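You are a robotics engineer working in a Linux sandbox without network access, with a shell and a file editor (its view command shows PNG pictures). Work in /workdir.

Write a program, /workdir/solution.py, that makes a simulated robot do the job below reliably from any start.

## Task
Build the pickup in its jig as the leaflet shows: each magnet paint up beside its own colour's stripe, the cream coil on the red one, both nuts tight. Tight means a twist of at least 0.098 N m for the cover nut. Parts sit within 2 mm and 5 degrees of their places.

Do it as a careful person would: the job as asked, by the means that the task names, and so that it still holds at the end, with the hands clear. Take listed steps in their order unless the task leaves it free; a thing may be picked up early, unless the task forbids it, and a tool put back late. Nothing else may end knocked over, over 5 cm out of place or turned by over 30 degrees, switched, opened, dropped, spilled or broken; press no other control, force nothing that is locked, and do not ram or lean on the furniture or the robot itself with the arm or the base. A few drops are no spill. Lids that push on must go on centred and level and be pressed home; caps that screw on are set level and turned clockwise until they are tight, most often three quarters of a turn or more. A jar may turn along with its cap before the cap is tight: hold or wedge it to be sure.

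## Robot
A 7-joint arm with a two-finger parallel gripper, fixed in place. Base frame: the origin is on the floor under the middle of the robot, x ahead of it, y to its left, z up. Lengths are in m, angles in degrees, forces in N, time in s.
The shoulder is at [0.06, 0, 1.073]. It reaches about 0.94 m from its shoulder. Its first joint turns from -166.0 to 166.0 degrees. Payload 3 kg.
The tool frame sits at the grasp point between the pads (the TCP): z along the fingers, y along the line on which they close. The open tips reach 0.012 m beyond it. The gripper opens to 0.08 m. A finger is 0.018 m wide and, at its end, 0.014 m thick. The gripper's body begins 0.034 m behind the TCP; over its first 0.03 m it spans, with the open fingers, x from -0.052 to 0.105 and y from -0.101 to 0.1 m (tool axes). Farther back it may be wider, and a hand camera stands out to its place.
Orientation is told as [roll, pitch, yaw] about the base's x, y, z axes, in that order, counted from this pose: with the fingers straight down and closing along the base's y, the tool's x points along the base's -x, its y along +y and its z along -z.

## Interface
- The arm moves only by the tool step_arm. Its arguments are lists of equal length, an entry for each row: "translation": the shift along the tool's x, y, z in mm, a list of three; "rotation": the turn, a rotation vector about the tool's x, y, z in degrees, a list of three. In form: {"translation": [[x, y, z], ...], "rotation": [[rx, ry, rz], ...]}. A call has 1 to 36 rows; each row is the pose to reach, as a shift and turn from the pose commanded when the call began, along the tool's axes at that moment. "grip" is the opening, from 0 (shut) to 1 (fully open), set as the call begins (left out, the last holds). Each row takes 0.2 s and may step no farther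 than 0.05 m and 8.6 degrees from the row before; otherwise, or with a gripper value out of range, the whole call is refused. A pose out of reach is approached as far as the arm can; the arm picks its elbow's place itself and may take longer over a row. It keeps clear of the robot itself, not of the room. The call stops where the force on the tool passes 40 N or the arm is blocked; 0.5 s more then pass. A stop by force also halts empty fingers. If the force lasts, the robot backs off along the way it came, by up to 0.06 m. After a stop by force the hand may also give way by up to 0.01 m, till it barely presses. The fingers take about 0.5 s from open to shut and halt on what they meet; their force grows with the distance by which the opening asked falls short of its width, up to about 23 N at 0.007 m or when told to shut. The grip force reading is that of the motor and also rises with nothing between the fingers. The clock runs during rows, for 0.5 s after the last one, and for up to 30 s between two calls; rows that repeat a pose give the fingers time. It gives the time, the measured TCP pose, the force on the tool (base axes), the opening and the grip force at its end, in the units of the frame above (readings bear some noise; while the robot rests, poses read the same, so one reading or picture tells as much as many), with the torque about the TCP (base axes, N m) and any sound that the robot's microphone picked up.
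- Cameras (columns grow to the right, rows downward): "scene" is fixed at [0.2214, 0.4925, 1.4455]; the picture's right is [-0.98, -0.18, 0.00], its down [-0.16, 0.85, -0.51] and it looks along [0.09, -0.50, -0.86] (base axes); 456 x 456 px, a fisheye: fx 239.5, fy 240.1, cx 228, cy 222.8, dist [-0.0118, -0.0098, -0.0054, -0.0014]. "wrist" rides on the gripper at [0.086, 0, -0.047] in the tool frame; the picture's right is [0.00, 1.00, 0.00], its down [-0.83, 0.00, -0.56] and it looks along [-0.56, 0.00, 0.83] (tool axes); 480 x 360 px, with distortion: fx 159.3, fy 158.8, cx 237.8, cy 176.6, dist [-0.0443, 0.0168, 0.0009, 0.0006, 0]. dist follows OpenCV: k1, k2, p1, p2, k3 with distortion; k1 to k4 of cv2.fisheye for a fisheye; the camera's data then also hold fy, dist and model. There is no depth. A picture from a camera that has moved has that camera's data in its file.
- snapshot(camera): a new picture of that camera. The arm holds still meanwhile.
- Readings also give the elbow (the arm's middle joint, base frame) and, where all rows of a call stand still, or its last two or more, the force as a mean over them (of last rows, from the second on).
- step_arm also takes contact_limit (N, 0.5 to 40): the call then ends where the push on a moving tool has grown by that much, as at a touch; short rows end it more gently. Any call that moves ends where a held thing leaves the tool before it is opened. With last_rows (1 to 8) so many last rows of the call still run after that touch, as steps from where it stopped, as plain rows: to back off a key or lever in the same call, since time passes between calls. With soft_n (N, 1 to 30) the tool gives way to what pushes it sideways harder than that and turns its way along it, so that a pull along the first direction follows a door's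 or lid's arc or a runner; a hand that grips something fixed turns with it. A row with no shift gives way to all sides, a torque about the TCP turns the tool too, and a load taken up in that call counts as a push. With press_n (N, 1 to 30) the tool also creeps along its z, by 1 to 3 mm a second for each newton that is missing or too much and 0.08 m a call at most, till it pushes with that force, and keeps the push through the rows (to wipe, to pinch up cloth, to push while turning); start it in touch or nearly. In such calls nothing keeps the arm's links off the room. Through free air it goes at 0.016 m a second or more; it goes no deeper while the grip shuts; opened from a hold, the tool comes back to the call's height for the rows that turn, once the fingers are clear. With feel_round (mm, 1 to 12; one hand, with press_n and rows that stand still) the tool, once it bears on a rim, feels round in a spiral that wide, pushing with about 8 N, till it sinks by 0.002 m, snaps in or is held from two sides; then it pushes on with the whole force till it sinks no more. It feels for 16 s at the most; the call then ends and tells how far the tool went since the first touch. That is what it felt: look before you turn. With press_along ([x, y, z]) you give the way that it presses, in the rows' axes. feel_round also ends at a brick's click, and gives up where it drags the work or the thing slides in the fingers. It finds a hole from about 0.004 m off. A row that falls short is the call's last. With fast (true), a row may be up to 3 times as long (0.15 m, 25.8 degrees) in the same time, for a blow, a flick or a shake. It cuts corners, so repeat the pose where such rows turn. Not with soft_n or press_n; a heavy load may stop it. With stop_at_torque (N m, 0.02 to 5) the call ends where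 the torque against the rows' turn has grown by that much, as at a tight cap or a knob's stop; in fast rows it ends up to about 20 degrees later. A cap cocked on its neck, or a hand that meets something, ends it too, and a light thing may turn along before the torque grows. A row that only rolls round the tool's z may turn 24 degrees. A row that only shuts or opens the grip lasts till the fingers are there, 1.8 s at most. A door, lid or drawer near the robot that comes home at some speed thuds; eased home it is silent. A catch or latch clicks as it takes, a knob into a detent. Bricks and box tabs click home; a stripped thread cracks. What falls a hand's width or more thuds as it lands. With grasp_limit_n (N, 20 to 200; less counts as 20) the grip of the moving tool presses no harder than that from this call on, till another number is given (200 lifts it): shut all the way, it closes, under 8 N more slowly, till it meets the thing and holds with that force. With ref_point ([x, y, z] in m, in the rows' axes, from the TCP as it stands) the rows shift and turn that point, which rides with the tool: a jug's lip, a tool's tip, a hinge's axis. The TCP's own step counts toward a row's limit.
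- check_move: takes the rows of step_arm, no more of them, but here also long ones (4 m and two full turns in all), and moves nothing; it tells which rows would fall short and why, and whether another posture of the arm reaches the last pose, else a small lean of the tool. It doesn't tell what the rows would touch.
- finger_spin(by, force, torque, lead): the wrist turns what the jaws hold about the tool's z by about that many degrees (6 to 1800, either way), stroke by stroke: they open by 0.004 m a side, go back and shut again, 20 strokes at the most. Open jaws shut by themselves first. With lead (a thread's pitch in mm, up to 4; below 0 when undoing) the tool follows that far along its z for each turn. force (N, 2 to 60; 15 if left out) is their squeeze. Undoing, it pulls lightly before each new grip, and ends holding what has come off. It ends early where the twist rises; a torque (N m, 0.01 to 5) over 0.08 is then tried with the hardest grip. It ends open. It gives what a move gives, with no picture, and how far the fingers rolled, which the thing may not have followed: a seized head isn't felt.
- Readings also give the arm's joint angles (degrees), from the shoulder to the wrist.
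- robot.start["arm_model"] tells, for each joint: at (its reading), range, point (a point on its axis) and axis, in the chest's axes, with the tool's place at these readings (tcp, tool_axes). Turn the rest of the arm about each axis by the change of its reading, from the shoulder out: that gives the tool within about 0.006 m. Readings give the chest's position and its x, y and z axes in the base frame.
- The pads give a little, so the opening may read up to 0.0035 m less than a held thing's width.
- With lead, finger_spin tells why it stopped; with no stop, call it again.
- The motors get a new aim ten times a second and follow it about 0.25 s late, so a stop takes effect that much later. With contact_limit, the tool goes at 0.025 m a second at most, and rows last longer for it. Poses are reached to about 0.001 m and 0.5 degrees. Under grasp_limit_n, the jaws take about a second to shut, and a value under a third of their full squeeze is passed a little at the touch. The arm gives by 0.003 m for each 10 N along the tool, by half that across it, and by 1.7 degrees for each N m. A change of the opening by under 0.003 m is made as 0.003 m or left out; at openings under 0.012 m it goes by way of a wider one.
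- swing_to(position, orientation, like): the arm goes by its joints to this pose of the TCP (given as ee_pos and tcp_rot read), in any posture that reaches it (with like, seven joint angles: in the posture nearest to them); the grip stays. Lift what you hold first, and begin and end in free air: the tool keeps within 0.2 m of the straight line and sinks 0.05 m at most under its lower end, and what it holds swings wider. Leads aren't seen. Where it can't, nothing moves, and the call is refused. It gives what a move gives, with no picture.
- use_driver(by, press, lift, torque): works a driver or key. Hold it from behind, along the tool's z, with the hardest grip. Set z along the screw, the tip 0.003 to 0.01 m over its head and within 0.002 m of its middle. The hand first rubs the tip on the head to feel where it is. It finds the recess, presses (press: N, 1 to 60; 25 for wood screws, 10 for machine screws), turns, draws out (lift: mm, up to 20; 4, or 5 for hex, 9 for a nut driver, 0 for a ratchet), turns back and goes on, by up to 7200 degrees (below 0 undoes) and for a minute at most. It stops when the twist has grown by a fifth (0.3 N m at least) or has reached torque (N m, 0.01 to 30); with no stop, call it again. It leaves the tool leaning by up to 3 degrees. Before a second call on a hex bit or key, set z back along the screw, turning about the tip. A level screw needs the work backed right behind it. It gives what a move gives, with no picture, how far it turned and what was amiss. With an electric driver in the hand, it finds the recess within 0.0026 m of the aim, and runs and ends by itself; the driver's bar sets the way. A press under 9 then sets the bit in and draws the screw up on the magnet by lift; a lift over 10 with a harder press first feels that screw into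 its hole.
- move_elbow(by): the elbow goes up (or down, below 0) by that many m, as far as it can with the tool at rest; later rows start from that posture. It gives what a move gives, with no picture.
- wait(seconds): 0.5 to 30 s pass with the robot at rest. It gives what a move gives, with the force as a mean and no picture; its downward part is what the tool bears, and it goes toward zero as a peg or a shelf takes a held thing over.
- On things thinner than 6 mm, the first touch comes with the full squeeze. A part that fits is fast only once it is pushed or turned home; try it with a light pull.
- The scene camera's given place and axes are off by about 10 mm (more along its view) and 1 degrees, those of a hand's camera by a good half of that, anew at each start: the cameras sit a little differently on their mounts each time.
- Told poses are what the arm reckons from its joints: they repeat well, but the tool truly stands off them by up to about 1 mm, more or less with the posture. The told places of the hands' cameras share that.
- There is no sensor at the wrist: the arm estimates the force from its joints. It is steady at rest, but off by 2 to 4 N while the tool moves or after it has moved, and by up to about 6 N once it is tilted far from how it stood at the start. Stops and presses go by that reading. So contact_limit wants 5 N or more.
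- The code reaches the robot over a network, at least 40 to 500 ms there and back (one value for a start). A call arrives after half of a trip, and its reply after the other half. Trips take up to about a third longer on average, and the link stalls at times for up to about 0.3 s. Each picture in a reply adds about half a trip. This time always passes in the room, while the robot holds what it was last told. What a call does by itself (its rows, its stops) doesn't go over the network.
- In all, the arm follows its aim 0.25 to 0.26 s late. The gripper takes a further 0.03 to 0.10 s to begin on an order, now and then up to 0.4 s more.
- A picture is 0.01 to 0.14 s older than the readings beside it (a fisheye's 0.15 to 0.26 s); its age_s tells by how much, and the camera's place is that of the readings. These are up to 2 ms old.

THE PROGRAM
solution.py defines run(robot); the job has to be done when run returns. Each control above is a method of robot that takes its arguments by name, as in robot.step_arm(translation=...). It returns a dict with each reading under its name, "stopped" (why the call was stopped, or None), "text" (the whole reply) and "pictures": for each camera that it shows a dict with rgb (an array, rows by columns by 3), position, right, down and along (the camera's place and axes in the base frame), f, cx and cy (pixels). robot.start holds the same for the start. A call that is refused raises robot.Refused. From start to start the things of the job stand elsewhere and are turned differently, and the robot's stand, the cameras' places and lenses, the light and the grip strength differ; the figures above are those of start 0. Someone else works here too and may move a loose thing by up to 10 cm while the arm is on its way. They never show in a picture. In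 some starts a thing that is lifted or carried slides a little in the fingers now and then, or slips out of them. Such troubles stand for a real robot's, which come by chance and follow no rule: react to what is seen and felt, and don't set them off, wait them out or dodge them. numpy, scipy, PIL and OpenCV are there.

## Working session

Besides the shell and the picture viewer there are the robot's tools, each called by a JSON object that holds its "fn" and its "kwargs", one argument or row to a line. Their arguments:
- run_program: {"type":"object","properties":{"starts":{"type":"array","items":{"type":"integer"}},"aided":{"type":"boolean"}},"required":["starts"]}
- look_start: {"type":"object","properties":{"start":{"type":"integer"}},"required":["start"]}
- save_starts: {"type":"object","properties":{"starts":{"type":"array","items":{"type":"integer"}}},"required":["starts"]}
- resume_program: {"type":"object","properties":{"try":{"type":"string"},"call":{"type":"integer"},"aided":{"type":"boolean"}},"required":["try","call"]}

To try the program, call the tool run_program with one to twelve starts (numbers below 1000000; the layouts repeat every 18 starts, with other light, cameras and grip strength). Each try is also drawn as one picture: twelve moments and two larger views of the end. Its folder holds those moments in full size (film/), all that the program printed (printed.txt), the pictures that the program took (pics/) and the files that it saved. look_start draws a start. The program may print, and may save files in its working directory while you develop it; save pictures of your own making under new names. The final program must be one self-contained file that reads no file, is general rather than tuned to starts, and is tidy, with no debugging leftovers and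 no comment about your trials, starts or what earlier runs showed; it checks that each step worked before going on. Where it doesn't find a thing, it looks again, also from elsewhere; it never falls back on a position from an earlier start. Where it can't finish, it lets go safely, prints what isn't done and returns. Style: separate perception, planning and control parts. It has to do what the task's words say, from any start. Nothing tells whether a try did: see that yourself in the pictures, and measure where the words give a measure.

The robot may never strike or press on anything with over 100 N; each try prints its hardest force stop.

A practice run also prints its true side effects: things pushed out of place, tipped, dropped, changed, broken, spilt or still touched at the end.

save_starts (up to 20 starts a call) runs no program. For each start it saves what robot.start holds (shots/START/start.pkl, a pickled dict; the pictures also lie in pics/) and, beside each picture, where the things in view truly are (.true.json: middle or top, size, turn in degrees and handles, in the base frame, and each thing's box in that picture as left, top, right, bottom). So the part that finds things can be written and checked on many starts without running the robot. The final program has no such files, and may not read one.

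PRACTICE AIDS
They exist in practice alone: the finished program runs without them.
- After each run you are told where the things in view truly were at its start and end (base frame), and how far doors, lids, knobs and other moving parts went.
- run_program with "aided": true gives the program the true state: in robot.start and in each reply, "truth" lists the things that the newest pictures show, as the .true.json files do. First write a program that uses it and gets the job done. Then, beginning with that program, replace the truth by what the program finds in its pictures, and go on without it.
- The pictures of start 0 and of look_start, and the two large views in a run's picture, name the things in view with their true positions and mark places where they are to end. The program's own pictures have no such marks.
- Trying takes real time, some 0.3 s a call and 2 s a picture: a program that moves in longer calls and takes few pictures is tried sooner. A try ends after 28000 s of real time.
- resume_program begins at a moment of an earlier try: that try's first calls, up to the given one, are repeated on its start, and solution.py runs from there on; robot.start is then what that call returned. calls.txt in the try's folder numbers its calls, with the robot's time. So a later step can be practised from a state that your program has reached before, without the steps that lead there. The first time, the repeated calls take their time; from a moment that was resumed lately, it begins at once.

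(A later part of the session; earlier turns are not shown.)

```bash
cd /workdir && ls && wc -l src/*.py && cat bld.sh mk.sh && ls runs | tail -20
```

```text
at.py
base.py
bld.sh
cal.pkl
cal1.py
crop.py
data.py
dbg.py
dims.py
drop.py
e1.py
e2.py
e3.py
e4.py
ed.py
fk.py
fs.py
geo.py
lg.py
lib0.py
m.py
mk.sh
o0.txt
o1.txt
o57.txt
old
old_p5.py
pics
pics.bin
recal.py
res.py
runs
sheet.py
shots
solution.py
src
src_v1
src_v2
src_v3
src_v4
start0
t1.py
t10.py
t11.py
t12.py
t13.py
t14.py
t15.py
t16.py
t17.py
t18.py
t19.py
t2.py
t20.py
t21.py
t22.py
t23.py
t24.py
t3.py
t30.py
t31.py
t32.py
t33.py
t34.py
t35.py
t36.py
t37.py
t38.py
t39.py
t4.py
t40.py
t41.py
t5.py
t50.py
t51.py
t52.py
t53.py
t54.py
t55.py
t56.py
t57.py
t58.py
t59.py
t6.py
t60.py
t61.py
t7.py
t8.py
t9.py
tr.sh
trace.txt
v
x1.npy
x3.npy
   106 src/p1_camera.py
   163 src/p2_view.py
   149 src/p3_edges.py
    78 src/p4_jig.py
   191 src/p5_parts.py
   224 src/p6_find.py
   220 src/p6_lost.py
   409 src/p7_plan.py
   193 src/p8_arm.py
   521 src/p9_job.py
    14 src/x_find.py
     1 src/x_mount.py
    18 src/x_nut.py
    93 src/x_phys.py
    39 src/x_survey.py
    28 src/x_t.py
    22 src/x_unhook.py
  2469 total
#!/bin/sh
cd /workdir; sh mk.sh; cat m.py dbg.py "$@" > solution.py
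#!/bin/sh
cd /workdir; cat src/p[0-9]_*.py > m.py
027_start114
027_start116
027_start117
028_start1015
028_start1018
028_start1019
028_start1020
028_start1021
028_start1022
029_start114
030_start1020
031_start1023
031_start1024
031_start1025
031_start1027
031_start1033
031_start1036
032_start1025
033_start1025
034_start1025
```

```bash
cd /workdir && cat src/p9_job.py
```

```text
# ======================================================================================
# Control: getting to know the bench
# ======================================================================================

HIGH_Z = BENCH_Z + 0.31
OPEN_HAND = Hand(FULL_GAP / MM)

# Tool poses round the jig that show the camera's mount: ahead and aside (m), height (m), turn and lean.
CALIBRATION_LOOKS = [(0, 0, 0.14, 0, 0), (0.05, 0, 0.085, 0, 22), (0.03, 0, 0.06, 0, 0), (-0.005, 0, 0.085, 0, -22),
                     (0.05, 0, 0.065, -90, 0), (0.02, 0, 0.1, -45, 0), (0.02, 0, 0.1, 45, 0), (0.05, 0, 0.065, 90, 0),
                     (0, 0.12, 0.145, 0, 0), (0, -0.1, 0.145, 0, 0)]
# Tool places in the bench's frame from which all of the bench is seen.
SURVEY_LOOKS = ([(x, y, 0.157) for x, way in ((-0.34, 1), (-0.14, -1), (0.06, 1), (0.25, -1))
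                 for y in (-0.15, -0.01, 0.12)[::way]]
                + [(0.25, -0.15, 0.3), (0.44, -0.1, 0.3), (0.42, 0.2, 0.3), (0.25, 0.15, 0.3), (0.05, 0.04, 0.3)])
# Camera places in the bench's frame from which the work in the jig is checked.
WORK_LOOKS = [(0.09, -0.05, 0.175), (-0.03, -0.05, 0.175), (-0.03, 0.05, 0.175), (0.09, 0.05, 0.175)]


class Scout:
    """Takes the hand camera round, and keeps what is known of the bench."""

    def __init__(self, robot):
        self.arm = Arm(robot)
        self.built = []
        self.phantoms = []    # finds that a closer look didn't bear out
        self.jig = self.survey = self.planner = self.record = None

    def travel(self, target):
        route = target and self.planner.route(self.arm.pose, target, Hand(self.arm.gap, load=self.arm.load))
        if not route:
            raise Setback("there is no free way for the hand")
        self.arm.go(route)

    def straighten_arm(self):
        """Brings the elbow back to the top, from where it drifts as the wrist turns."""
        arm, bench = self.arm, self.planner.bench
        home = Pose.tool(bench.at([0, -0.05, 0.157]), bench.yaw + 90)
        with suppress(Setback):
            self.travel(home)
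        arm.follow(line(arm.pose, arm.pose.at_height(HIGH_Z)))
        arm.reach_out(home.at_height(HIGH_Z))
        arm.move(home)

    def find_jig(self):
        arm, tried = self.arm, []
        guesses = spot_jig(arm.snapshot()) + spot_jig(arm.snapshot("scene"))
        for _ in range(8):
            guesses = [(score, pose) for score, pose in guesses if 0.3 < flat_distance(pose.p, SHOULDER) < 0.85
                       and all(flat_distance(pose.p, place) > 0.1 for place in tried)]
            tried.append(max(guesses, key=lambda guess: guess[0])[1].p if guesses
                         else SHOULDER + 0.6 * heading(45 * len(tried)))
            way = bearing(tried[-1] - SHOULDER)
            arm.reach_out(Pose.tool(tried[-1] - 0.1 * heading(way), way).at_height(HIGH_Z))
            arm.set_gap(FULL_GAP / MM)
            view = arm.look()
            seen = spot_jig(view)
            score, jig, met = max(((score, *stripes_in(view, pose, (10, 10, 10, 0, 0, 5))) for score, pose in seen),
                                  key=lambda fit: fit[0] + fit[2])
            if met > 0.5 and score + met > 1.05:
                return jig.at_height(JIG_Z)
            guesses += seen
        raise Setback("the jig isn't to be seen")

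    def measure_jig(self):
        arm, jig = self.arm, self.find_jig()
        ahead, views = bench_frame(jig).yaw + 90, []
        arm.move(Pose.tool(jig.p, ahead).at_height(HIGH_Z))
        for forward, aside, height, spin, lean in CALIBRATION_LOOKS:
            place = jig.p + forward * heading(ahead + spin) + aside * heading(ahead + 90) + height * UP
            views.append(arm.look_from(Pose.tool(place, ahead + spin, lean)))
        mount, jig, agreeing = calibrate(views, jig)
        if agreeing < len(views) - 3:
            raise Setback("the pictures of the jig don't agree")
        arm.mount, self.jig = mount, jig

    def look_over_bench(self, wanted):
        """Surveys the bench for the wanted kinds of parts; gives the views of the bench and of the jig."""
        bench = bench_frame(self.jig)
        if self.planner:
            self.straighten_arm()
        views = [self.arm.look_from(Pose.tool(bench.at(place), bench.yaw + 90)) for place in SURVEY_LOOKS]
        work_views = self.look_over_work()
        self.survey = Survey(views + work_views, self.jig, self.built, wanted, self.phantoms, self.survey)
        self.planner = Planner(self.survey, self.arm.snags)
        self.record = self.record or Record(work_views, self.strays())
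        return views, work_views

    def look_over_work(self):
        """Views of the jig from the same four places each time, so that they can be compared."""
        arm, bench = self.arm, bench_frame(self.jig)
        tool = Pose.tool(np.zeros(3), bench.yaw + 180, 25)
        looks = [tool.shifted(bench.at(place) - tool.at(CAMERA_AT)) for place in WORK_LOOKS]
        if self.planner:
            self.travel(reachable(looks[0], 12 * MM))
        return [arm.look_from(look) for look in looks]

    def look_round(self, place):
        """Views from above, on all sides of a place."""
        views = []
        for way in range(0, 360, 60):
            if look := self.planner.overlook(place + 0.07 * heading(way), self.planner.bench.yaw + 180, 0.16):
                self.travel(look)
                views.append(self.arm.look())
        return views

    def strays(self):
        """The loose parts on the jig."""
        return [thing for thing in self.survey.loose if (np.abs(self.jig.local(thing.pose.p))[:2] < JIG.half[:2]).all()]

    def inspect(self, thing, earlier=()):
        """Takes a picture and updates the thing's pose from it; a thing that isn't there is forgotten."""
        views = [*earlier, self.arm.look()]
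        pose, shown = recognise(thing, views)
        if shown < (0.62 if thing.kind is NUT and not earlier else 0.35 if thing.kind.small else 0.45):
            self.survey.things.remove(thing)
            self.phantoms.append(thing)
            raise Missing(f"the {thing.kind.name} isn't where it was seen")
        thing.pose = pose
        return views

    def visit(self, thing):
        """Looks at a thing from close above it."""
        yaw = self.planner.bench.yaw + 90
        if grasp := self.planner.any_grasp(thing):
            yaw = (thing.pose @ grasp).yaw
        self.travel(self.planner.viewpoint(thing, yaw))
        views = self.inspect(thing)
        if thing.kind in COILS:
            self.travel(self.planner.overlook(thing.pose.p, yaw, 0.12))
            views = self.inspect(thing, views)
            if rounder_ahead(thing, views[-1]) < 0:
                thing.pose = thing.pose @ Pose.level([0, 0, 0], 180)
        return views

    def search(self, kind, place, seats=()):
        """Looks for a fallen part round the pose that it is thought to have, and on the jig."""
        sheet = Sheet(Pose(place.p).at_height(BENCH_Z), 0.2, 0.2, MM)
        views = self.look_round(sheet.frame.p)
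        work_views = self.look_over_work() if flat_distance(place.p, self.jig.p) < 0.24 else []
        return Search(self.survey, sheet, views, work_views, self.record).find(kind, seats, place.R[:, 2])


# ======================================================================================
# Control: handling the parts
# ======================================================================================

class Handler(Scout):
    """Takes parts up and sets them down."""

    def take(self, thing, grasp, views):
        """Shuts the fingers on a thing and leaves it standing."""
        handling = HANDLING[thing.kind]
        over = max(thing.top - (thing.pose @ grasp).p[2] + TIP, 0) + 14 * MM
        self.travel(self.planner.above(thing.pose @ grasp, OPEN_HAND, over))
        self.inspect(thing, views)
        tool = self.arm.grip(thing.pose @ grasp, handling.opening, (handling.width - 3.5, handling.width + 2), thing.kind.name)
        self.survey.things.remove(thing)
        return tool

    def lift(self, load):
        self.arm.load = load
        self.arm.move(self.arm.pose.lifted(12 * MM), step=4 * MM)

    def pick(self, thing, grasp, views):
        self.lift(Thing(thing.kind, centred(self.take(thing, grasp, views).inverse() @ thing.pose, thing.kind)))

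    def let_go(self, opening):
        """Opens the fingers and draws the hand up."""
        self.arm.set_gap(opening)
        self.arm.move(self.planner.above(self.arm.pose, OPEN_HAND, 30 * MM), step=0.01)
        self.arm.set_gap(FULL_GAP / MM)

    def set_down(self, tool, kind=None):
        """Sets the load on the bare bench, where it is then of the given kind."""
        arm, load = self.arm, self.arm.load
        self.travel(tool and tool.lifted(12 * MM))
        arm.look()
        ended = arm.lower(tool.lifted(-0.5 * MM), 6).tool
        if ended.p[2] > tool.p[2] + 12 * MM:
            raise Setback("something is in the way on the bench")
        middle = (ended @ load.pose).at(load.kind.half[2] * UP)
        self.survey.things.append(Thing(kind or load.kind, Pose.level(middle, (ended @ load.pose).yaw).at_height(BENCH_Z), 3.0))
        self.let_go(arm.gap + 12)

    def slide(self, rest, target):
        """Slides the magnet rest along the bench by one of its rails."""
        arm, views = self.arm, self.visit(rest)
        grasp = self.planner.any_grasp(rest)
        if not grasp or not target:
            raise Setback("the magnet rest can't be slid")
        self.take(rest, grasp, views)
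        start = arm.pose
        end = start.shifted(target.p - rest.pose.p)
        arm.follow([start.lifted(2 * MM), *line(start.lifted(2 * MM), end.lifted(2 * MM), 4 * MM), end], contact_limit=20)
        for thing in [*riders(rest, self.survey.loose), rest]:
            thing.pose = thing.pose.shifted((arm.pose.p - start.p) * (1, 1, 0))
        self.survey.things.append(rest)
        self.let_go(HANDLING[REST].opening)

    def hover(self, tool, height=20 * MM):
        self.travel(self.planner.above(tool, OPEN_HAND, height))
        self.arm.look()

    def touch(self, tool):
        """Lowers the shut fingertips onto something; tells how far over the given pose they meet it, in mm."""
        self.hover(tool)
        self.arm.set_gap(0)
        return (self.arm.lower(tool.lifted(-2.5 * MM), 6).tool.p[2] - tool.p[2]) / MM

    def drag(self, fallen):
        """Draws a fallen part along under the fingertips; gives the place where it then is."""
        arm, shift = self.arm, self.planner.way_out(fallen)
        tool = self.planner.drag(fallen, shift)
        if not tool:
            raise Setback(f"the hand can't get at the {fallen.kind.name}")
        self.touch(tool)
        arm.follow(line(arm.pose, arm.pose.shifted(shift), 2 * MM), press_n=7, press_along=(-UP @ arm.pose.R).tolist())
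        arm.pose = arm.reading()
        self.let_go(0)
        return fallen.middle.shifted(shift)

    def lift_off(self, fallen, sequel=lambda fallen: True, tipping=False):
        """Brings a fallen part to a free spot that suits the sequel, or else a little way on; gives where it then is."""
        grasp = self.planner.rough_grasp(fallen, tipping)
        if not grasp:
            return self.drag(fallen)
        tool, width, opening = grasp
        self.hover(tool, fallen.skin[:, 2].max() + TIP + 14 * MM - tool.p[2])
        tool = self.arm.grip(tool, opening, (min(width, fallen.kind.half.min() / MM), opening), fallen.kind.name)
        self.lift(self.planner.rough_load(fallen, tool, tipping))
        middle = (tool @ self.arm.load.pose).inverse() @ fallen.middle
        self.set_down(self.planner.put_down(self.arm.load, fallen.middle.p,
                                            lambda thing: sequel(Fallen(fallen.kind, thing.pose @ middle))))
        return self.survey.things.pop().pose @ middle

    def tip(self, fallen):
        """Lets a nut go at such a slant that it falls a quarter turn nearer to the right way up."""
        def can_tip(nut):
            return self.planner.rough_grasp(nut, tipping=True)

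        return self.lift_off(fallen, tipping=True) if can_tip(fallen) else self.lift_off(fallen, can_tip)

    def topple(self, fallen):
        """Pushes over a part that stands on its edge; gives the place where it then is."""
        poses = self.planner.topple(fallen)
        if not poses:
            return self.lift_off(fallen, self.planner.topple)
        self.hover(poses[0])
        self.arm.set_gap(0)
        self.arm.lower(poses[0])
        self.arm.follow(poses, contact_limit=12)
        self.let_go(0)
        return Pose(poses[-1].p)

    def turn_over(self, fallen):
        """Lets a magnet that lies paint down fall end over end; gives the place where it then is."""
        arm, poses = self.arm, self.planner.somersault(fallen)
        if not poses:
            return self.lift_off(fallen, self.planner.somersault)
        self.hover(poses[0])
        arm.grip(poses[0], 31, (18, 24), fallen.kind.name)
        arm.go(poses)
        arm.set_gap(45)
        arm.move(arm.pose.lifted(0.07), step=5 * MM)
        arm.move(Pose(arm.pose.p, poses[0].R))
        arm.set_gap(FULL_GAP / MM)
        return Pose(2 * poses[-1].p - fallen.middle.p)


# ======================================================================================
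# Control: the job
# ======================================================================================

class Job(Handler):
    """Works through the leaflet's steps, and takes up again after each setback."""

    PATIENCE = 6    # setbacks in a row

    def __init__(self, robot):
        super().__init__(robot)
        self.todo = list(BUILD)
        self.rest_home = None    # where the magnet rest stood, while it is slid away from there

    # ---- getting a part into the fingers

    def seat_for(self, thing):
        return next(seat for seat in self.todo if seat.kind is thing.kind.part)

    def next_grasp(self, thing):
        """The grasp that brings a part on its way: into its seat or, for a lying pole, onto its foot."""
        if thing.kind is LYING_POLE:
            return self.planner.scoop(thing)
        seat = self.seat_for(thing)
        return self.planner.fitting_grasp(thing, seat, self.jig @ Pose.level(np.array(seat.at) * MM))

    def move_aside(self, thing, views=None):
        """Takes a part to a free spot, if possible one from which it can go on in one move."""
        views = views or self.visit(thing)
        grasp = self.planner.any_grasp(thing)
        if not grasp:
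            return self.make_room(thing)
        self.pick(thing, grasp, views)
        self.set_down(self.planner.put_down(self.arm.load, thing.pose.p, self.next_grasp))

    def make_room(self, thing):
        rests = [rest for rest in self.survey.of_kind(REST) if riders(rest, [thing])]
        if blocker := self.planner.blocker(thing):
            self.move_aside(blocker)
        elif rests:
            self.rest_home = self.rest_home or rests[0].pose
            self.slide(rests[0], self.planner.slide(rests[0]))
        else:
            self.survey.things.remove(thing)
            self.retrieve(thing.kind.part, self.lift_off(Fallen.like(thing)))

    def clear_jig(self):
        for _ in range(12):
            if strays := self.strays():
                self.move_aside(max(strays, key=lambda thing: (bool(self.planner.any_grasp(thing)), thing.belief)))
        if self.record.strays:
            self.record = Record(self.look_over_work(), self.strays())

    def choose(self, kind):
        """The loose part of a kind that is surest and easiest to take."""
        things = [thing for thing in self.survey.loose if thing.kind.part is kind]
        if not things:
            raise Missing(f"no {kind.name} is to be seen")
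        things.sort(key=lambda thing: (thing.kind is LYING_POLE, -thing.belief))
        return next((thing for thing in things if self.next_grasp(thing)), things[0])

    def fetch(self, seat):
        """Ends with a part for the seat in the fingers, held so that it can go in."""
        for _ in range(6):
            thing = self.choose(seat.kind)
            views = self.visit(thing)
            grasp = self.next_grasp(thing)
            if not grasp:
                self.move_aside(thing, views)
                continue
            self.pick(thing, grasp, views)
            if thing.kind is seat.kind:
                return
            self.set_down(self.planner.stand_up(self.arm.load, thing.pose.p), POLE)
        raise Setback(f"the {seat.kind.name} can't be taken as its seat needs")

    # ---- putting it in

    def place_of(self, seat):
        """The seat's pose, reckoned from the part that takes it."""
        place = (self.built[0].pose if self.built else self.jig) @ Pose.level(np.array(seat.at) * MM)
        if seat.kind is POLE:
            coil = min((thing for thing in self.built if thing.kind in COILS), key=lambda c: flat_distance(c.pose.p, place.p))
            return coil.pose @ Pose.level([seat.at[0] * MM, 0, 0])
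        return place

    def insert(self, seat):
        arm = self.arm
        tool = self.planner.tool_at(self.place_of(seat), seat.kind, arm.load.pose.inverse())
        self.travel(tool.lifted(seat.hover * MM))
        view = arm.look()
        tool = tool.shifted((view.tool.p - anchored(view, self.jig).tool.p) * (1, 1, 0))
        ended = arm.lower(tool.lifted(seat.release * MM), 12 if seat.kind is POLE else 8).tool
        highest = tool.p[2] + (max(seat.release, 0) + {POLE: 3, NUT: 7}.get(seat.kind, 2)) * MM
        if ended.p[2] > highest:
            ended = arm.feel_in().tool
        if ended.p[2] > highest:
            raise Setback(f"the {seat.kind.name} stops short of its seat")
        if seat.kind is NUT:
            self.fasten(seat, tool, caught=ended.p[2] > tool.p[2] + 2 * MM)
        else:
            self.let_go(seat.opening)

    def fasten(self, seat, tool, caught):
        """Tightens the nut on its stud; one whose thread doesn't take is upside down, and comes off to be turned over."""
        tight = caught and self.arm.screw(tool, seat.opening)
        self.let_go(seat.opening)
        if not tight:
            place = self.tip(Fallen(NUT, self.place_of(seat).lifted(NUT.half[2]) @ OVERTURNED))
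            raise Astray("the nut's thread didn't take", NUT, place)

    def feels_seated(self, seat):
        """Whether the fingertips meet the part at the height that it has in its seat."""
        thing = Thing(seat.kind, self.place_of(seat))
        high = self.touch(self.planner.probe(thing))
        self.let_go(0)
        return -1.5 < high < 2.5

    def tick_off(self, seat, views):
        """Enters a part as built, and measures the parts that take the next ones."""
        self.todo.remove(seat)
        self.built.append(Thing(seat.kind, self.place_of(seat)))
        self.survey.things.append(self.built[-1])
        self.record = Record(views, self.strays())
        takers = {POLE: [BASEPLATE], COVER: [], NUT: []}.get(seat.kind, [BASEPLATE, *COILS])
        views = [anchored(view, self.jig) for view in views]
        for thing in self.built:
            if thing.kind in takers:
                thing.pose = seated_pose(thing, views) or thing.pose

    def do_step(self):
        seat = self.todo[0]
        if abs(self.arm.reply["joint angles"][2]) > 30:
            self.straighten_arm()
        self.clear_jig()
        self.fetch(seat)
        self.insert(seat)
        place = self.place_of(seat)
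        if not self.feels_seated(seat):
            raise Astray(f"the {seat.kind.name} isn't felt in its seat", seat.kind, place)
        views = self.look_over_work()
        if not seat.kind.small and not seated_pose(Thing(seat.kind, place), [anchored(view, self.jig) for view in views]):
            raise Astray(f"the {seat.kind.name} isn't seen in its seat", seat.kind, place)
        self.tick_off(seat, views)

    # ---- after a setback

    def open_seats(self, kind):
        """The seats whose turn it is, if they are for that kind; a nut can't drop into its seat."""
        return [seat for seat in self.todo if seat.kind is kind is self.todo[0].kind and kind is not NUT]

    def retrieve(self, kind, place):
        """Finds a part near a place and, unless it is in a seat, gets it to lie properly on the bench."""
        for _ in range(6):
            seats = self.open_seats(kind)
            fallen = self.search(kind, place, [self.place_of(seat) for seat in seats])
            if not fallen:
                return
            seat = next((seat for seat in seats if fallen.is_at(self.place_of(seat))), None)
            if seat and self.feels_seated(seat):
                return self.tick_off(seat, self.look_over_work())
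            if not fallen.on_bench:
                place = self.lift_off(fallen)
            elif kind is NUT and (fallen.lie == "sideways" or fallen.upside_down):
                place = self.tip(fallen)
            elif kind is not POLE and fallen.lie == "sideways":
                place = self.topple(fallen)
            elif fallen.upside_down:
                place = self.turn_over(fallen)
            else:
                self.survey.things.append(fallen.thing())
                with suppress(Missing):
                    return self.visit(self.survey.things[-1])
                place = self.lift_off(fallen)

    def lacking(self, belief=0.0):
        """The kinds of which fewer parts are known, with such belief, than are still needed."""
        known = [thing.kind.part for thing in self.survey.loose if thing.belief > belief]
        needed = [seat.kind for seat in self.todo]
        return [kind for kind in dict.fromkeys(needed) if known.count(kind) < needed.count(kind)]

    def take_stock(self):
        """Surveys the bench, and searches all of it for the parts that the survey lacks."""
        views, work_views = self.look_over_bench([seat.kind for seat in self.todo])
        for kind in self.lacking(Survey.CERTAIN):
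            seats = [self.place_of(seat) for seat in self.open_seats(kind)]
            if fallen := Search(self.survey, self.survey.sheet, views, work_views, self.record).find(kind, seats):
                self.retrieve(kind, fallen.middle)

    def free_hand(self):
        arm = self.arm
        if arm.load:
            arm.move(arm.pose.lifted(0.02), step=5 * MM)
            self.set_down(self.planner.put_down(arm.load, arm.pose.p))
        elif self.planner:
            self.let_go(max(arm.gap + 6, 20))

    def recover(self, setback):
        """Gets hand and bench back into a known state."""
        if isinstance(setback, Missing) and not self.lacking():
            return
        self.free_hand()
        if not self.jig:
            self.measure_jig()
        if isinstance(setback, Astray):
            self.retrieve(setback.kind.part, setback.place)
        self.take_stock()

    # ---- the whole job

    def put_rest_back(self):
        if self.rest_home and not any(seat.kind in MAGNETS for seat in self.todo):
            for rest in self.survey.of_kind(REST):
                self.slide(rest, self.rest_home)
                self.rest_home = None

    def leave(self):
        """Lets go of anything that is still held, on what is under it, and takes the hand clear."""
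        arm = self.arm
        with suppress(Setback, arm.robot.Refused):
            self.free_hand()
        with suppress(Setback, arm.robot.Refused):
            if arm.load:
                arm.lower(arm.pose.lifted(BENCH_Z - arm.pose.at(arm.load.pose.p)[2]), 6)
                arm.set_gap(arm.gap + 12)
        arm.follow(line(arm.pose, arm.pose.at_height(HIGH_Z)))

    def run(self):
        setback, in_a_row = Setback("nothing is known yet"), 0
        while self.todo and in_a_row < self.PATIENCE:
            try:
                if setback:
                    self.recover(setback)
                setback = None
                self.put_rest_back()
                if self.todo:
                    self.do_step()
                in_a_row = 0
            except (Setback, self.arm.robot.Refused) as trouble:
                print("Setback:", trouble)
                setback, in_a_row = trouble, in_a_row + 1
        self.leave()
        print("Not done: " + ", ".join(seat.kind.name for seat in self.todo) if self.todo else "The pickup is built.")
        if self.rest_home:
            print("Not done: the magnet rest isn't back in its place.")


def run(robot):
    Job(robot).run()
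```

```bash
cd /workdir && cat dbg.py && cat src/p8_arm.py
```

```text
# ---------------- development only
import pickle, time, traceback, functools
LOG=[]; EVENTS=[]; STACK=[]
NAME={BASEPLATE:'baseplate',RED_MAGNET:'red magnet',BLUE_MAGNET:'blue magnet',CREAM_COIL:'cream coil',BLACK_COIL:'black coil',COVER:'pickup cover',REST:'magnet rest',HOLDER:'pole holder',NUT:'cover nut',POLE:'pole piece',LYING_POLE:'pole piece'}
class Tap:
    def __init__(s,robot): s.r=robot; s.start=robot.start; s.Refused=robot.Refused; s.last=robot.start; s.n=0
    def __getattr__(s,name):
        f=getattr(s.r,name)
        def g(**kw):
            r=f(**kw)
            if name!='check_move': s.n+=1
            if name=='snapshot':
                p=dict(r['pictures'][kw['camera']]); j=JOB[0]
                ok,png=cv2.imencode('.png',p['rgb']); p['rgb']=(PICS.tell(),len(png)); PICS.write(png.tobytes())
                p.update(tag='/'.join(STACK),truth=r.get('truth'),gap=s.last['finger_gap'],call=s.n,time=s.last['time_s'],aim=(j.arm.pose.p,j.arm.pose.R),load=j.arm.load and (j.arm.load.kind.name,j.arm.load.pose.p,j.arm.load.pose.R),step=len(j.built),joints=s.last['joint angles']); LOG.append(p)
                if j.arm.load and p['truth']: inhand(j,View(r['pictures']['wrist'],j.arm.mount),p['truth'])
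            elif 'ee_pos' in r:
                if 'left the tool' in (r['stopped'] or ''): NOTES.append('SLIP %s step %d'%(JOB[0].arm.load and JOB[0].arm.load.kind.name,len(JOB[0].built))); say('SLIP at',(JOB[0].jig.local(r['ee_pos'])*1000).round(),'from',(JOB[0].jig.local(s.last['ee_pos'])*1000).round(),'dt %.1f'%(r['time_s']-s.last['time_s']),'rows',len(kw['translation']))
                s.last=r
                extra=[l[:200] for l in r['text'].split('\n') if not l.startswith(('time_s','ee_pos','tcp_rot','ft_force','wrist_t','finger_gap','grip_f','joint a','elbow','chest','truth','stopped in row','joints allow','mean','ft_')) and l.strip()]
                extra=[l for l in extra if not l.startswith('stops so far')]
                if r['stopped'] or extra: say('  !',name,(r['stopped'] or '')[:70],'F',r['ft_force'],'gap',r['finger_gap'],extra)
            return r
        return g
JOB=[None]
import builtins
TRACE=open('trace.txt','w'); PICS=open('pics.bin','wb')
def say(*a): builtins.print(f'[{TAP[0].n}|{len(LOG)-1}]'+' '*len(STACK),*a,file=TRACE,flush=True)
NOTES=[]
def print(*a): say(*a); NOTES.append(' '.join(map(str,a)))
TAP=[None]
def middle(pose,kind): return pose.at([0,0,kind.size[2]*MM/2])
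def nearest(kind,p,truth):
    c=[t for t in truth or [] if t['name']==NAME[kind]]
    return min(c,key=lambda t:np.linalg.norm(np.array(t['centre'])-p)) if c else None
def inhand(j,view,truth):
    w=view.tool@j.arm.load.pose; t=nearest(j.arm.load.kind,middle(w,j.arm.load.kind),truth)
    if t: say('  held',j.arm.load.kind.name,(view.tool.R.T@(t['centre']-middle(w,j.arm.load.kind))*1000).round(1),'tilt',t['tilt'],'vs',round(w.tilt),'' if j.arm.load.kind.small else 'yaw %.0f'%wrap(t['yaw']-w.yaw))
def traced(cls,name):
    f=getattr(cls,name)
    @functools.wraps(f)
    def g(*a,**k):
        d=[x.kind.name+(str((JOB[0].jig.local(x.pose.p)*1000).round())+'b%.2f'%x.belief if isinstance(x,Thing) else str(x.at)) for x in a if isinstance(x,(Thing,Seat))]
        if name not in('lower','inspect','take','let_go','look','look_over_work','touch','wring','look_round','search','feels_seated','pick'): say(name,*d)
        STACK.append(name)
        try: r=f(*a,**k)
        finally: STACK.pop()
        if name in('lower',): say(name,'off',((r.tool.p-a[1].p)*1000).round(2))
        if name in('touch','wring'): say(name,round(r,1))
        if name=='take': say('  gap',a[0].arm.gap,'grasp',(a[2].p*1000).round(1),'tilt',round(a[2].tilt))
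        if name=='look_over_bench':
            j=a[0]; say([(t.kind.name[:5],*map(int,(j.jig.local(t.pose.p)*1000).round()),round(t.belief,2)) for t in j.survey.loose])
            EVENTS.append(('survey',len(LOG),j.survey.ground.astype(np.float32),j.survey.front,[(t.kind.name,t.pose.p,t.pose.R,t.belief) for t in j.survey.things]))
        if name=='measure_jig': j=a[0]; say('jig',j.jig.p,j.jig.yaw,j.arm.mount); EVENTS.append(('jig',j.arm.mount,j.jig.p,j.jig.yaw))
        return r
    setattr(cls,name,g)
for n in 'measure_jig look_over_bench inspect visit take pick set_down move_aside make_room slide fetch insert recover let_go look_over_work look_round touch search retrieve drag topple tip lift_off turn_over straighten_arm feels_seated tick_off'.split(): traced(Job,n)
for n in 'feel_in lower screw wring'.split(): traced(Arm,n)
_recognise=recognise
def recognise(thing,views):
    pose,shown=_recognise(thing,views)
    t=nearest(thing.kind,middle(pose,thing.kind),LOG[-1]['truth'])
    say('  seen',thing.kind.name,len(views),'shown %.2f'%shown,'moved',((pose.p-thing.pose.p)[:2]*1000).round(1),'%.1f'%wrap(pose.yaw-thing.pose.yaw),*(('| true',((t['centre']-middle(pose,thing.kind))*1000).round(1),'' if thing.kind.round else round(wrap(t['yaw']-pose.yaw),1),'tilt',t['tilt']) if t else ()))
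    EVENTS.append(('seen',len(LOG),len(views),thing.kind.name,thing.pose.p,thing.pose.R,pose.p,pose.R,shown,'/'.join(STACK),t))
    return pose,shown
_ra=rounder_ahead
def rounder_ahead(c,v):
    f=_ra(c,v); t=nearest(c.kind,c.pose.p,LOG[-1]['truth']); say('  way round %.2f'%f,t and round(wrap(t['yaw']-c.pose.yaw))); return f
_seated=seated_pose
def seated_pose(thing,views):
    r=_seated(thing,views)
    if 'tick_off' not in STACK or not r: say('  seated',thing.kind.name,r and ((JOB[0].jig.local(r.p)*1000).round(1),round(wrap(r.yaw-JOB[0].jig.yaw),1)))
    return r
_find=Search.find
def find(s,kind,seats=(),top=UP):
    f=_find(s,kind,seats,top); j=JOB[0]
    EVENTS.append(('find',len(LOG),len(s.witnesses),kind.name,s.sheet.frame.p,[(t.kind.name,t.pose.p,t.pose.R,t.belief,t in j.built) for t in j.survey.things],[(p.p,p.R) for p in seats],RECORD[0],f and (f.middle.p,f.middle.R,f.upside_down)))
    tr=[t for p in LOG[-10:] for t in p['truth'] or []]
    if f:
        t=nearest(kind,f.middle.p,tr)
        say('  FOUND',kind.name,(j.jig.local(f.middle.p)*1000).round(),f.lie,'z',f.middle.R[:,2].round(2),'bench',f.on_bench,'down',f.upside_down,*(('| true',((t['centre']-f.middle.p)*1000).round(1),'tilt',t['tilt'],'yaw',round(wrap(t['yaw']-f.yaw,180))) if t else ()))
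    else: say('  NOT FOUND',kind.name,sorted({(*map(int,(j.jig.local(t['centre'])*1000).round()),t['tilt']) for t in tr if t['name']==NAME[kind]}))
    return f
Search.find=find
RECORD=[None]
_Record=Record
def Record(views,strays): RECORD[0]=len(LOG); return _Record(views,strays)
import os,re
START=int((re.findall(r'start(\d+)',os.getcwd()) or [0])[-1])
RNG=np.random.default_rng(START); DROPPED={}
DROP={}
_insert=Job.insert
def insert(j,seat):
    p=DROP.get(seat.kind,0) if 100<=START<1000 else 0
    if DROPPED.get(seat,0)<np.ceil(p) and RNG.random()<p-DROPPED.get(seat,0):
        DROPPED[seat]=DROPPED.get(seat,0)+1; arm=j.arm; load=arm.load
        tool=j.planner.tool_at(j.place_of(seat),seat.kind,load.pose.inverse())
        u=RNG.random()
        at=tool.p+RNG.normal(size=3)*(0.012,0.012,0) if u<0.35 else j.jig.at(RNG.uniform(-1,1,3)*(0.1,0.065,0)) if u<0.85 else (arm.pose.p+tool.p)/2
        t=Pose(np.r_[at[:2],BENCH_Z+0.03],turn('z',RNG.normal()*15)@tool.R@turn('yx',RNG.normal(size=2)*(10,6)))
        t=j.planner.above(t,Hand(arm.gap+10,arm.gap,load=load),0).lifted(RNG.uniform(0.006,0.025))
        j.travel(t); NOTES.append('DROP '+seat.kind.name); say('DROP',seat.kind.name,(j.jig.local((t@load.pose).p)*1000).round())
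        arm.set_gap(arm.gap+10)
        raise Astray('dropped',load.kind,arm.pose@load.pose)
    return _insert(j,seat)
Job.insert=insert
_follow=Arm.follow
def follow(a,poses,**o):
    start=a.pose; r=_follow(a,poses,**o)
    if not r and not a.reply['stopped']: say('  short',((a.pose.p-poses[-1].p)*1000).round(),round(a.pose.angle_to(poses[-1])),'turn',round(wrist_turn(start)),round(wrist_turn(poses[-1])),'rows',len(poses),a.reply['joint angles'],list(o))
    return r
Arm.follow=follow
def run(robot):
    np.set_printoptions(suppress=True, precision=4, linewidth=200)
    TAP[0]=Tap(robot); JOB[0]=Job(TAP[0])
    try: JOB[0].run()
    except Exception: traceback.print_exc(file=TRACE); NOTES.append('CRASH')
    finally:
        PICS.close(); pickle.dump((LOG,EVENTS),open('log.pkl','wb'))
        from collections import Counter
        builtins.print([f'{v}x {k[:70]}' for k,v in Counter(NOTES).items()])
        builtins.print('END todo',len(JOB[0].todo),'calls',TAP[0].n,'pics',len(LOG),'t',TAP[0].last['time_s'],'MB',__import__('resource').getrusage(0).ru_maxrss//1000,'cpu',round(time.process_time()))
# ======================================================================================
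# Control: the arm
# ======================================================================================

class Setback(Exception):
    """A step didn't go as planned; the message tells what was seen or felt."""


class Missing(Setback):
    """A part isn't where it was last seen."""


class Astray(Setback):
    """A part isn't in the fingers or in its seat, but somewhere near the pose `place`."""

    def __init__(self, message, kind, place):
        super().__init__(message)
        self.kind, self.place = kind, place


class Arm:
    """Moves the tool through poses given in the frame that the hand camera's readings define."""

    def __init__(self, robot):
        self.robot = robot
        self.reply = robot.start
        self.mount = np.zeros(7)
        self.load = None    # the part in the fingers, in the tool's frame
        self.load_gap = 0.0
        self.snags = []     # poses that the tool didn't get to, or at which it didn't get its part
        self.offset = np.zeros(3)    # from the tool's reading to its place as the hand camera's data have it
        self.pose = self.reading()   # where the tool is told to be

    def reading(self):
        return Pose(self.reply["ee_pos"] + self.offset, turn("xyz", self.reply["tcp_rot"]) @ FINGERS_DOWN)

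    @property
    def gap(self):
        """The fingers' opening in mm."""
        return self.reply["finger_gap"] / MM

    def snapshot(self, camera="wrist"):
        picture = self.robot.snapshot(camera=camera)["pictures"][camera]
        return View(picture, self.mount, self.gap * MM) if camera == "wrist" else View(picture)

    def look(self):
        """A picture from rest in free air; it also tells how far the tool stands off its aim."""
        view = self.snapshot()
        self.offset = view.tool.p - self.reply["ee_pos"]
        self.pose = self.pose.towards(view.tool, 0.5 if self.is_at(self.pose, 1.2, 0.8) else 0.8)
        return view

    def look_from(self, pose):
        self.move(reachable(pose, 12 * MM))
        return self.look()

    def follow(self, poses, **options):
        """Runs rows through the poses; False if the arm stopped on the way or fell short."""
        poses = [self.pose, *map(reachable, poses)]
        poses = [pose for start, end in zip(poses, poses[1:]) for pose in line(start, end, 0.045)]
        for first in range(0, len(poses), 36):
            aims = poses[first:first + 36]
            rows = [self.pose.inverse() @ aim for aim in aims]
            self.reply = self.robot.step_arm(
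                translation=[(row.p / MM).tolist() for row in rows],
                rotation=[Rotation.from_matrix(row.R).as_rotvec(degrees=True).tolist() for row in rows], **options)
            short = "out of reach" in self.reply["text"] and not self.is_at(aims[-1], 8, 3)
            arrived = not self.reply["stopped"] and not short
            self.pose = aims[-1] if arrived and self.is_at(aims[-1], 4, 1.5) else self.reading()
            self.check_load()
            if not arrived:
                return False
        return True

    def is_at(self, aim, millimetres, degrees):
        return np.linalg.norm(self.reading().p - aim.p) < millimetres * MM and self.reading().angle_to(aim) < degrees

    def check_load(self):
        if self.load and (self.gap < self.load_gap - 4 or "left the tool" in (self.reply["stopped"] or "")):
            load, self.load = self.load, None
            raise Astray(f"the {load.kind.name} has slipped from the fingers", load.kind, self.pose @ load.pose)

    def go(self, poses, **options):
        if not self.follow(poses + poses[-1:], **options):
            self.snags.append(poses[-1])
            raise Setback(self.reply["stopped"] or "the arm fell short of its aim")

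    def move(self, target, step=0.03, **options):
        self.go(line(self.pose, target, step), **options)

    def set_gap(self, gap):
        self.load = None
        self.follow([self.pose] * 3, grip=min(1.0, gap * MM / FULL_GAP))

    def grip(self, tool, opening, widths, name):
        """Goes down round a part and shuts the fingers on it; gives the tool's pose as it then is."""
        self.snags.append(tool)
        self.follow([tool.at_height(self.pose.p[2])] * 3, grip=opening * MM / FULL_GAP)
        if self.lower(tool).tool.p[2] > tool.p[2] + 2 * MM:
            raise Setback(f"the fingers met something over the {name}")
        self.set_gap(0)
        if not widths[0] < self.gap < widths[1]:
            raise Setback(f"the fingers shut to {self.gap:.0f} mm on the {name}")
        self.snags.pop()
        self.load_gap = self.gap
        return self.snapshot().tool

    def lower(self, target, limit=8):
        """Goes slowly down to the target or to a touch, and gives the view from where it ends."""
        above = target.at_height(self.pose.p[2])
        if not self.follow(line(self.pose, above) + line(above, target, 3 * MM) + [target], contact_limit=limit):
            self.pose = target.at_height(self.pose.p[2])
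        return self.snapshot()

    def feel_in(self):
        """Feels round with what the fingers hold till it sinks into or onto its place; gives the view from there."""
        self.follow([self.pose] * 3, press_n=6, feel_round=3)
        self.pose = self.reading()
        return self.snapshot()

    def spin_down(self):
        """Runs the nut between the fingers down its stud, by more than all its turns or till it keeps resisting."""
        wrist, rolled, resisted = self.reply["joint angles"][6], 0, 0
        while rolled < 360 * NUT_TURNS and resisted < 2:
            self.reply = self.robot.finger_spin(by=720, force=15, torque=1.5 * NUT_TORQUE, lead=NUT_PITCH)
            self.pose = self.reading()
            if "nothing" in self.reply["text"]:
                raise Astray("the nut has left the fingers", NUT, Pose(self.pose.p))
            rolled += self.reply["fingers rolled"]
            resisted = resisted + 1 if self.reply["fingers rolled"] < 700 else 0
        self.roll(wrist - self.reply["joint angles"][6])

    def roll(self, angle, **options):
        """Turns the tool about its own axis, clockwise as seen from behind."""
        angles = np.linspace(0, angle, int(abs(angle) / 8) + 2)[1:]
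        return self.follow([self.pose @ Pose.level([0, 0, 0], by) for by in angles], **options)

    def wring(self, start, opening, **options):
        """One tightening stroke with the hardest grip; gives how far the hand has turned."""
        self.move(start)
        self.set_gap(0)
        if abs(self.gap - HANDLING[NUT].width) > 1.5:
            raise Astray("there is no nut on the stud", NUT, Pose(start.p))
        self.roll(90, **options)
        turned = start.angle_to(self.pose)
        self.set_gap(opening)
        return turned

    def screw(self, seated, opening):
        """Screws a nut on till the pads slide round it; True if it then bears more than the torque asked, twice running."""
        start, self.load = self.pose.at_height(seated.p[2]), None
        self.spin_down()
        for _ in range(3):
            for _ in range(2):
                self.wring(start, opening)
            if all(self.wring(start, opening, stop_at_torque=1.15 * NUT_TORQUE) < 40 for _ in range(2)):
                return True
        return False

    def swing(self, pose, joints):
        """Goes by the joints to a pose, in the posture nearest to `joints`; False where there is no such way."""
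        angles = Rotation.from_matrix(pose.R @ FINGERS_DOWN).as_euler("xyz", degrees=True)
        try:
            self.reply = self.robot.swing_to(position=pose.p.tolist(), orientation=angles.tolist(),
                                             like=[float(angle) for angle in joints])
        except self.robot.Refused:
            return False
        self.pose = self.reading()
        return not self.reply["stopped"]

    def pose_at(self, joints):
        model = self.robot.start["arm_model"]
        pose = Pose(np.array(model["tcp"], float), np.array(model["tool_axes"], float).T)
        for at, point, axis, angle in reversed(list(zip(model["at"], model["point"], model["axis"], joints))):
            spin = Rotation.from_rotvec(np.array(axis) / np.linalg.norm(axis) * (angle - at), degrees=True).as_matrix()
            pose = Pose(np.array(point) - spin @ point, spin) @ pose
        return pose.lifted(SHOULDER[2])

    def reach_out(self, target):
        """Takes the working posture, elbow up, at a pose high over the bench; if need be by way of standing tall."""
        way = bearing(target.p - SHOULDER)
        posture = np.array([way, 0, 0, 125, 0, 60, 0])
        if self.swing(target, posture):
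            return
        folded = np.array(self.reply["joint angles"], float)
        postures = [folded, np.r_[folded[:3], 50, folded[4:]], np.array([way, -10, 0, 50, 0, 90, 0]), posture]
        for (before, after), share in product(zip(postures, postures[1:]), (1 / 3, 2 / 3, 1)):
            joints = before + (after - before) * share
            self.swing(self.pose_at(joints), joints)
        if not self.swing(target, posture):
            raise Setback("the arm finds no way over the bench")
```

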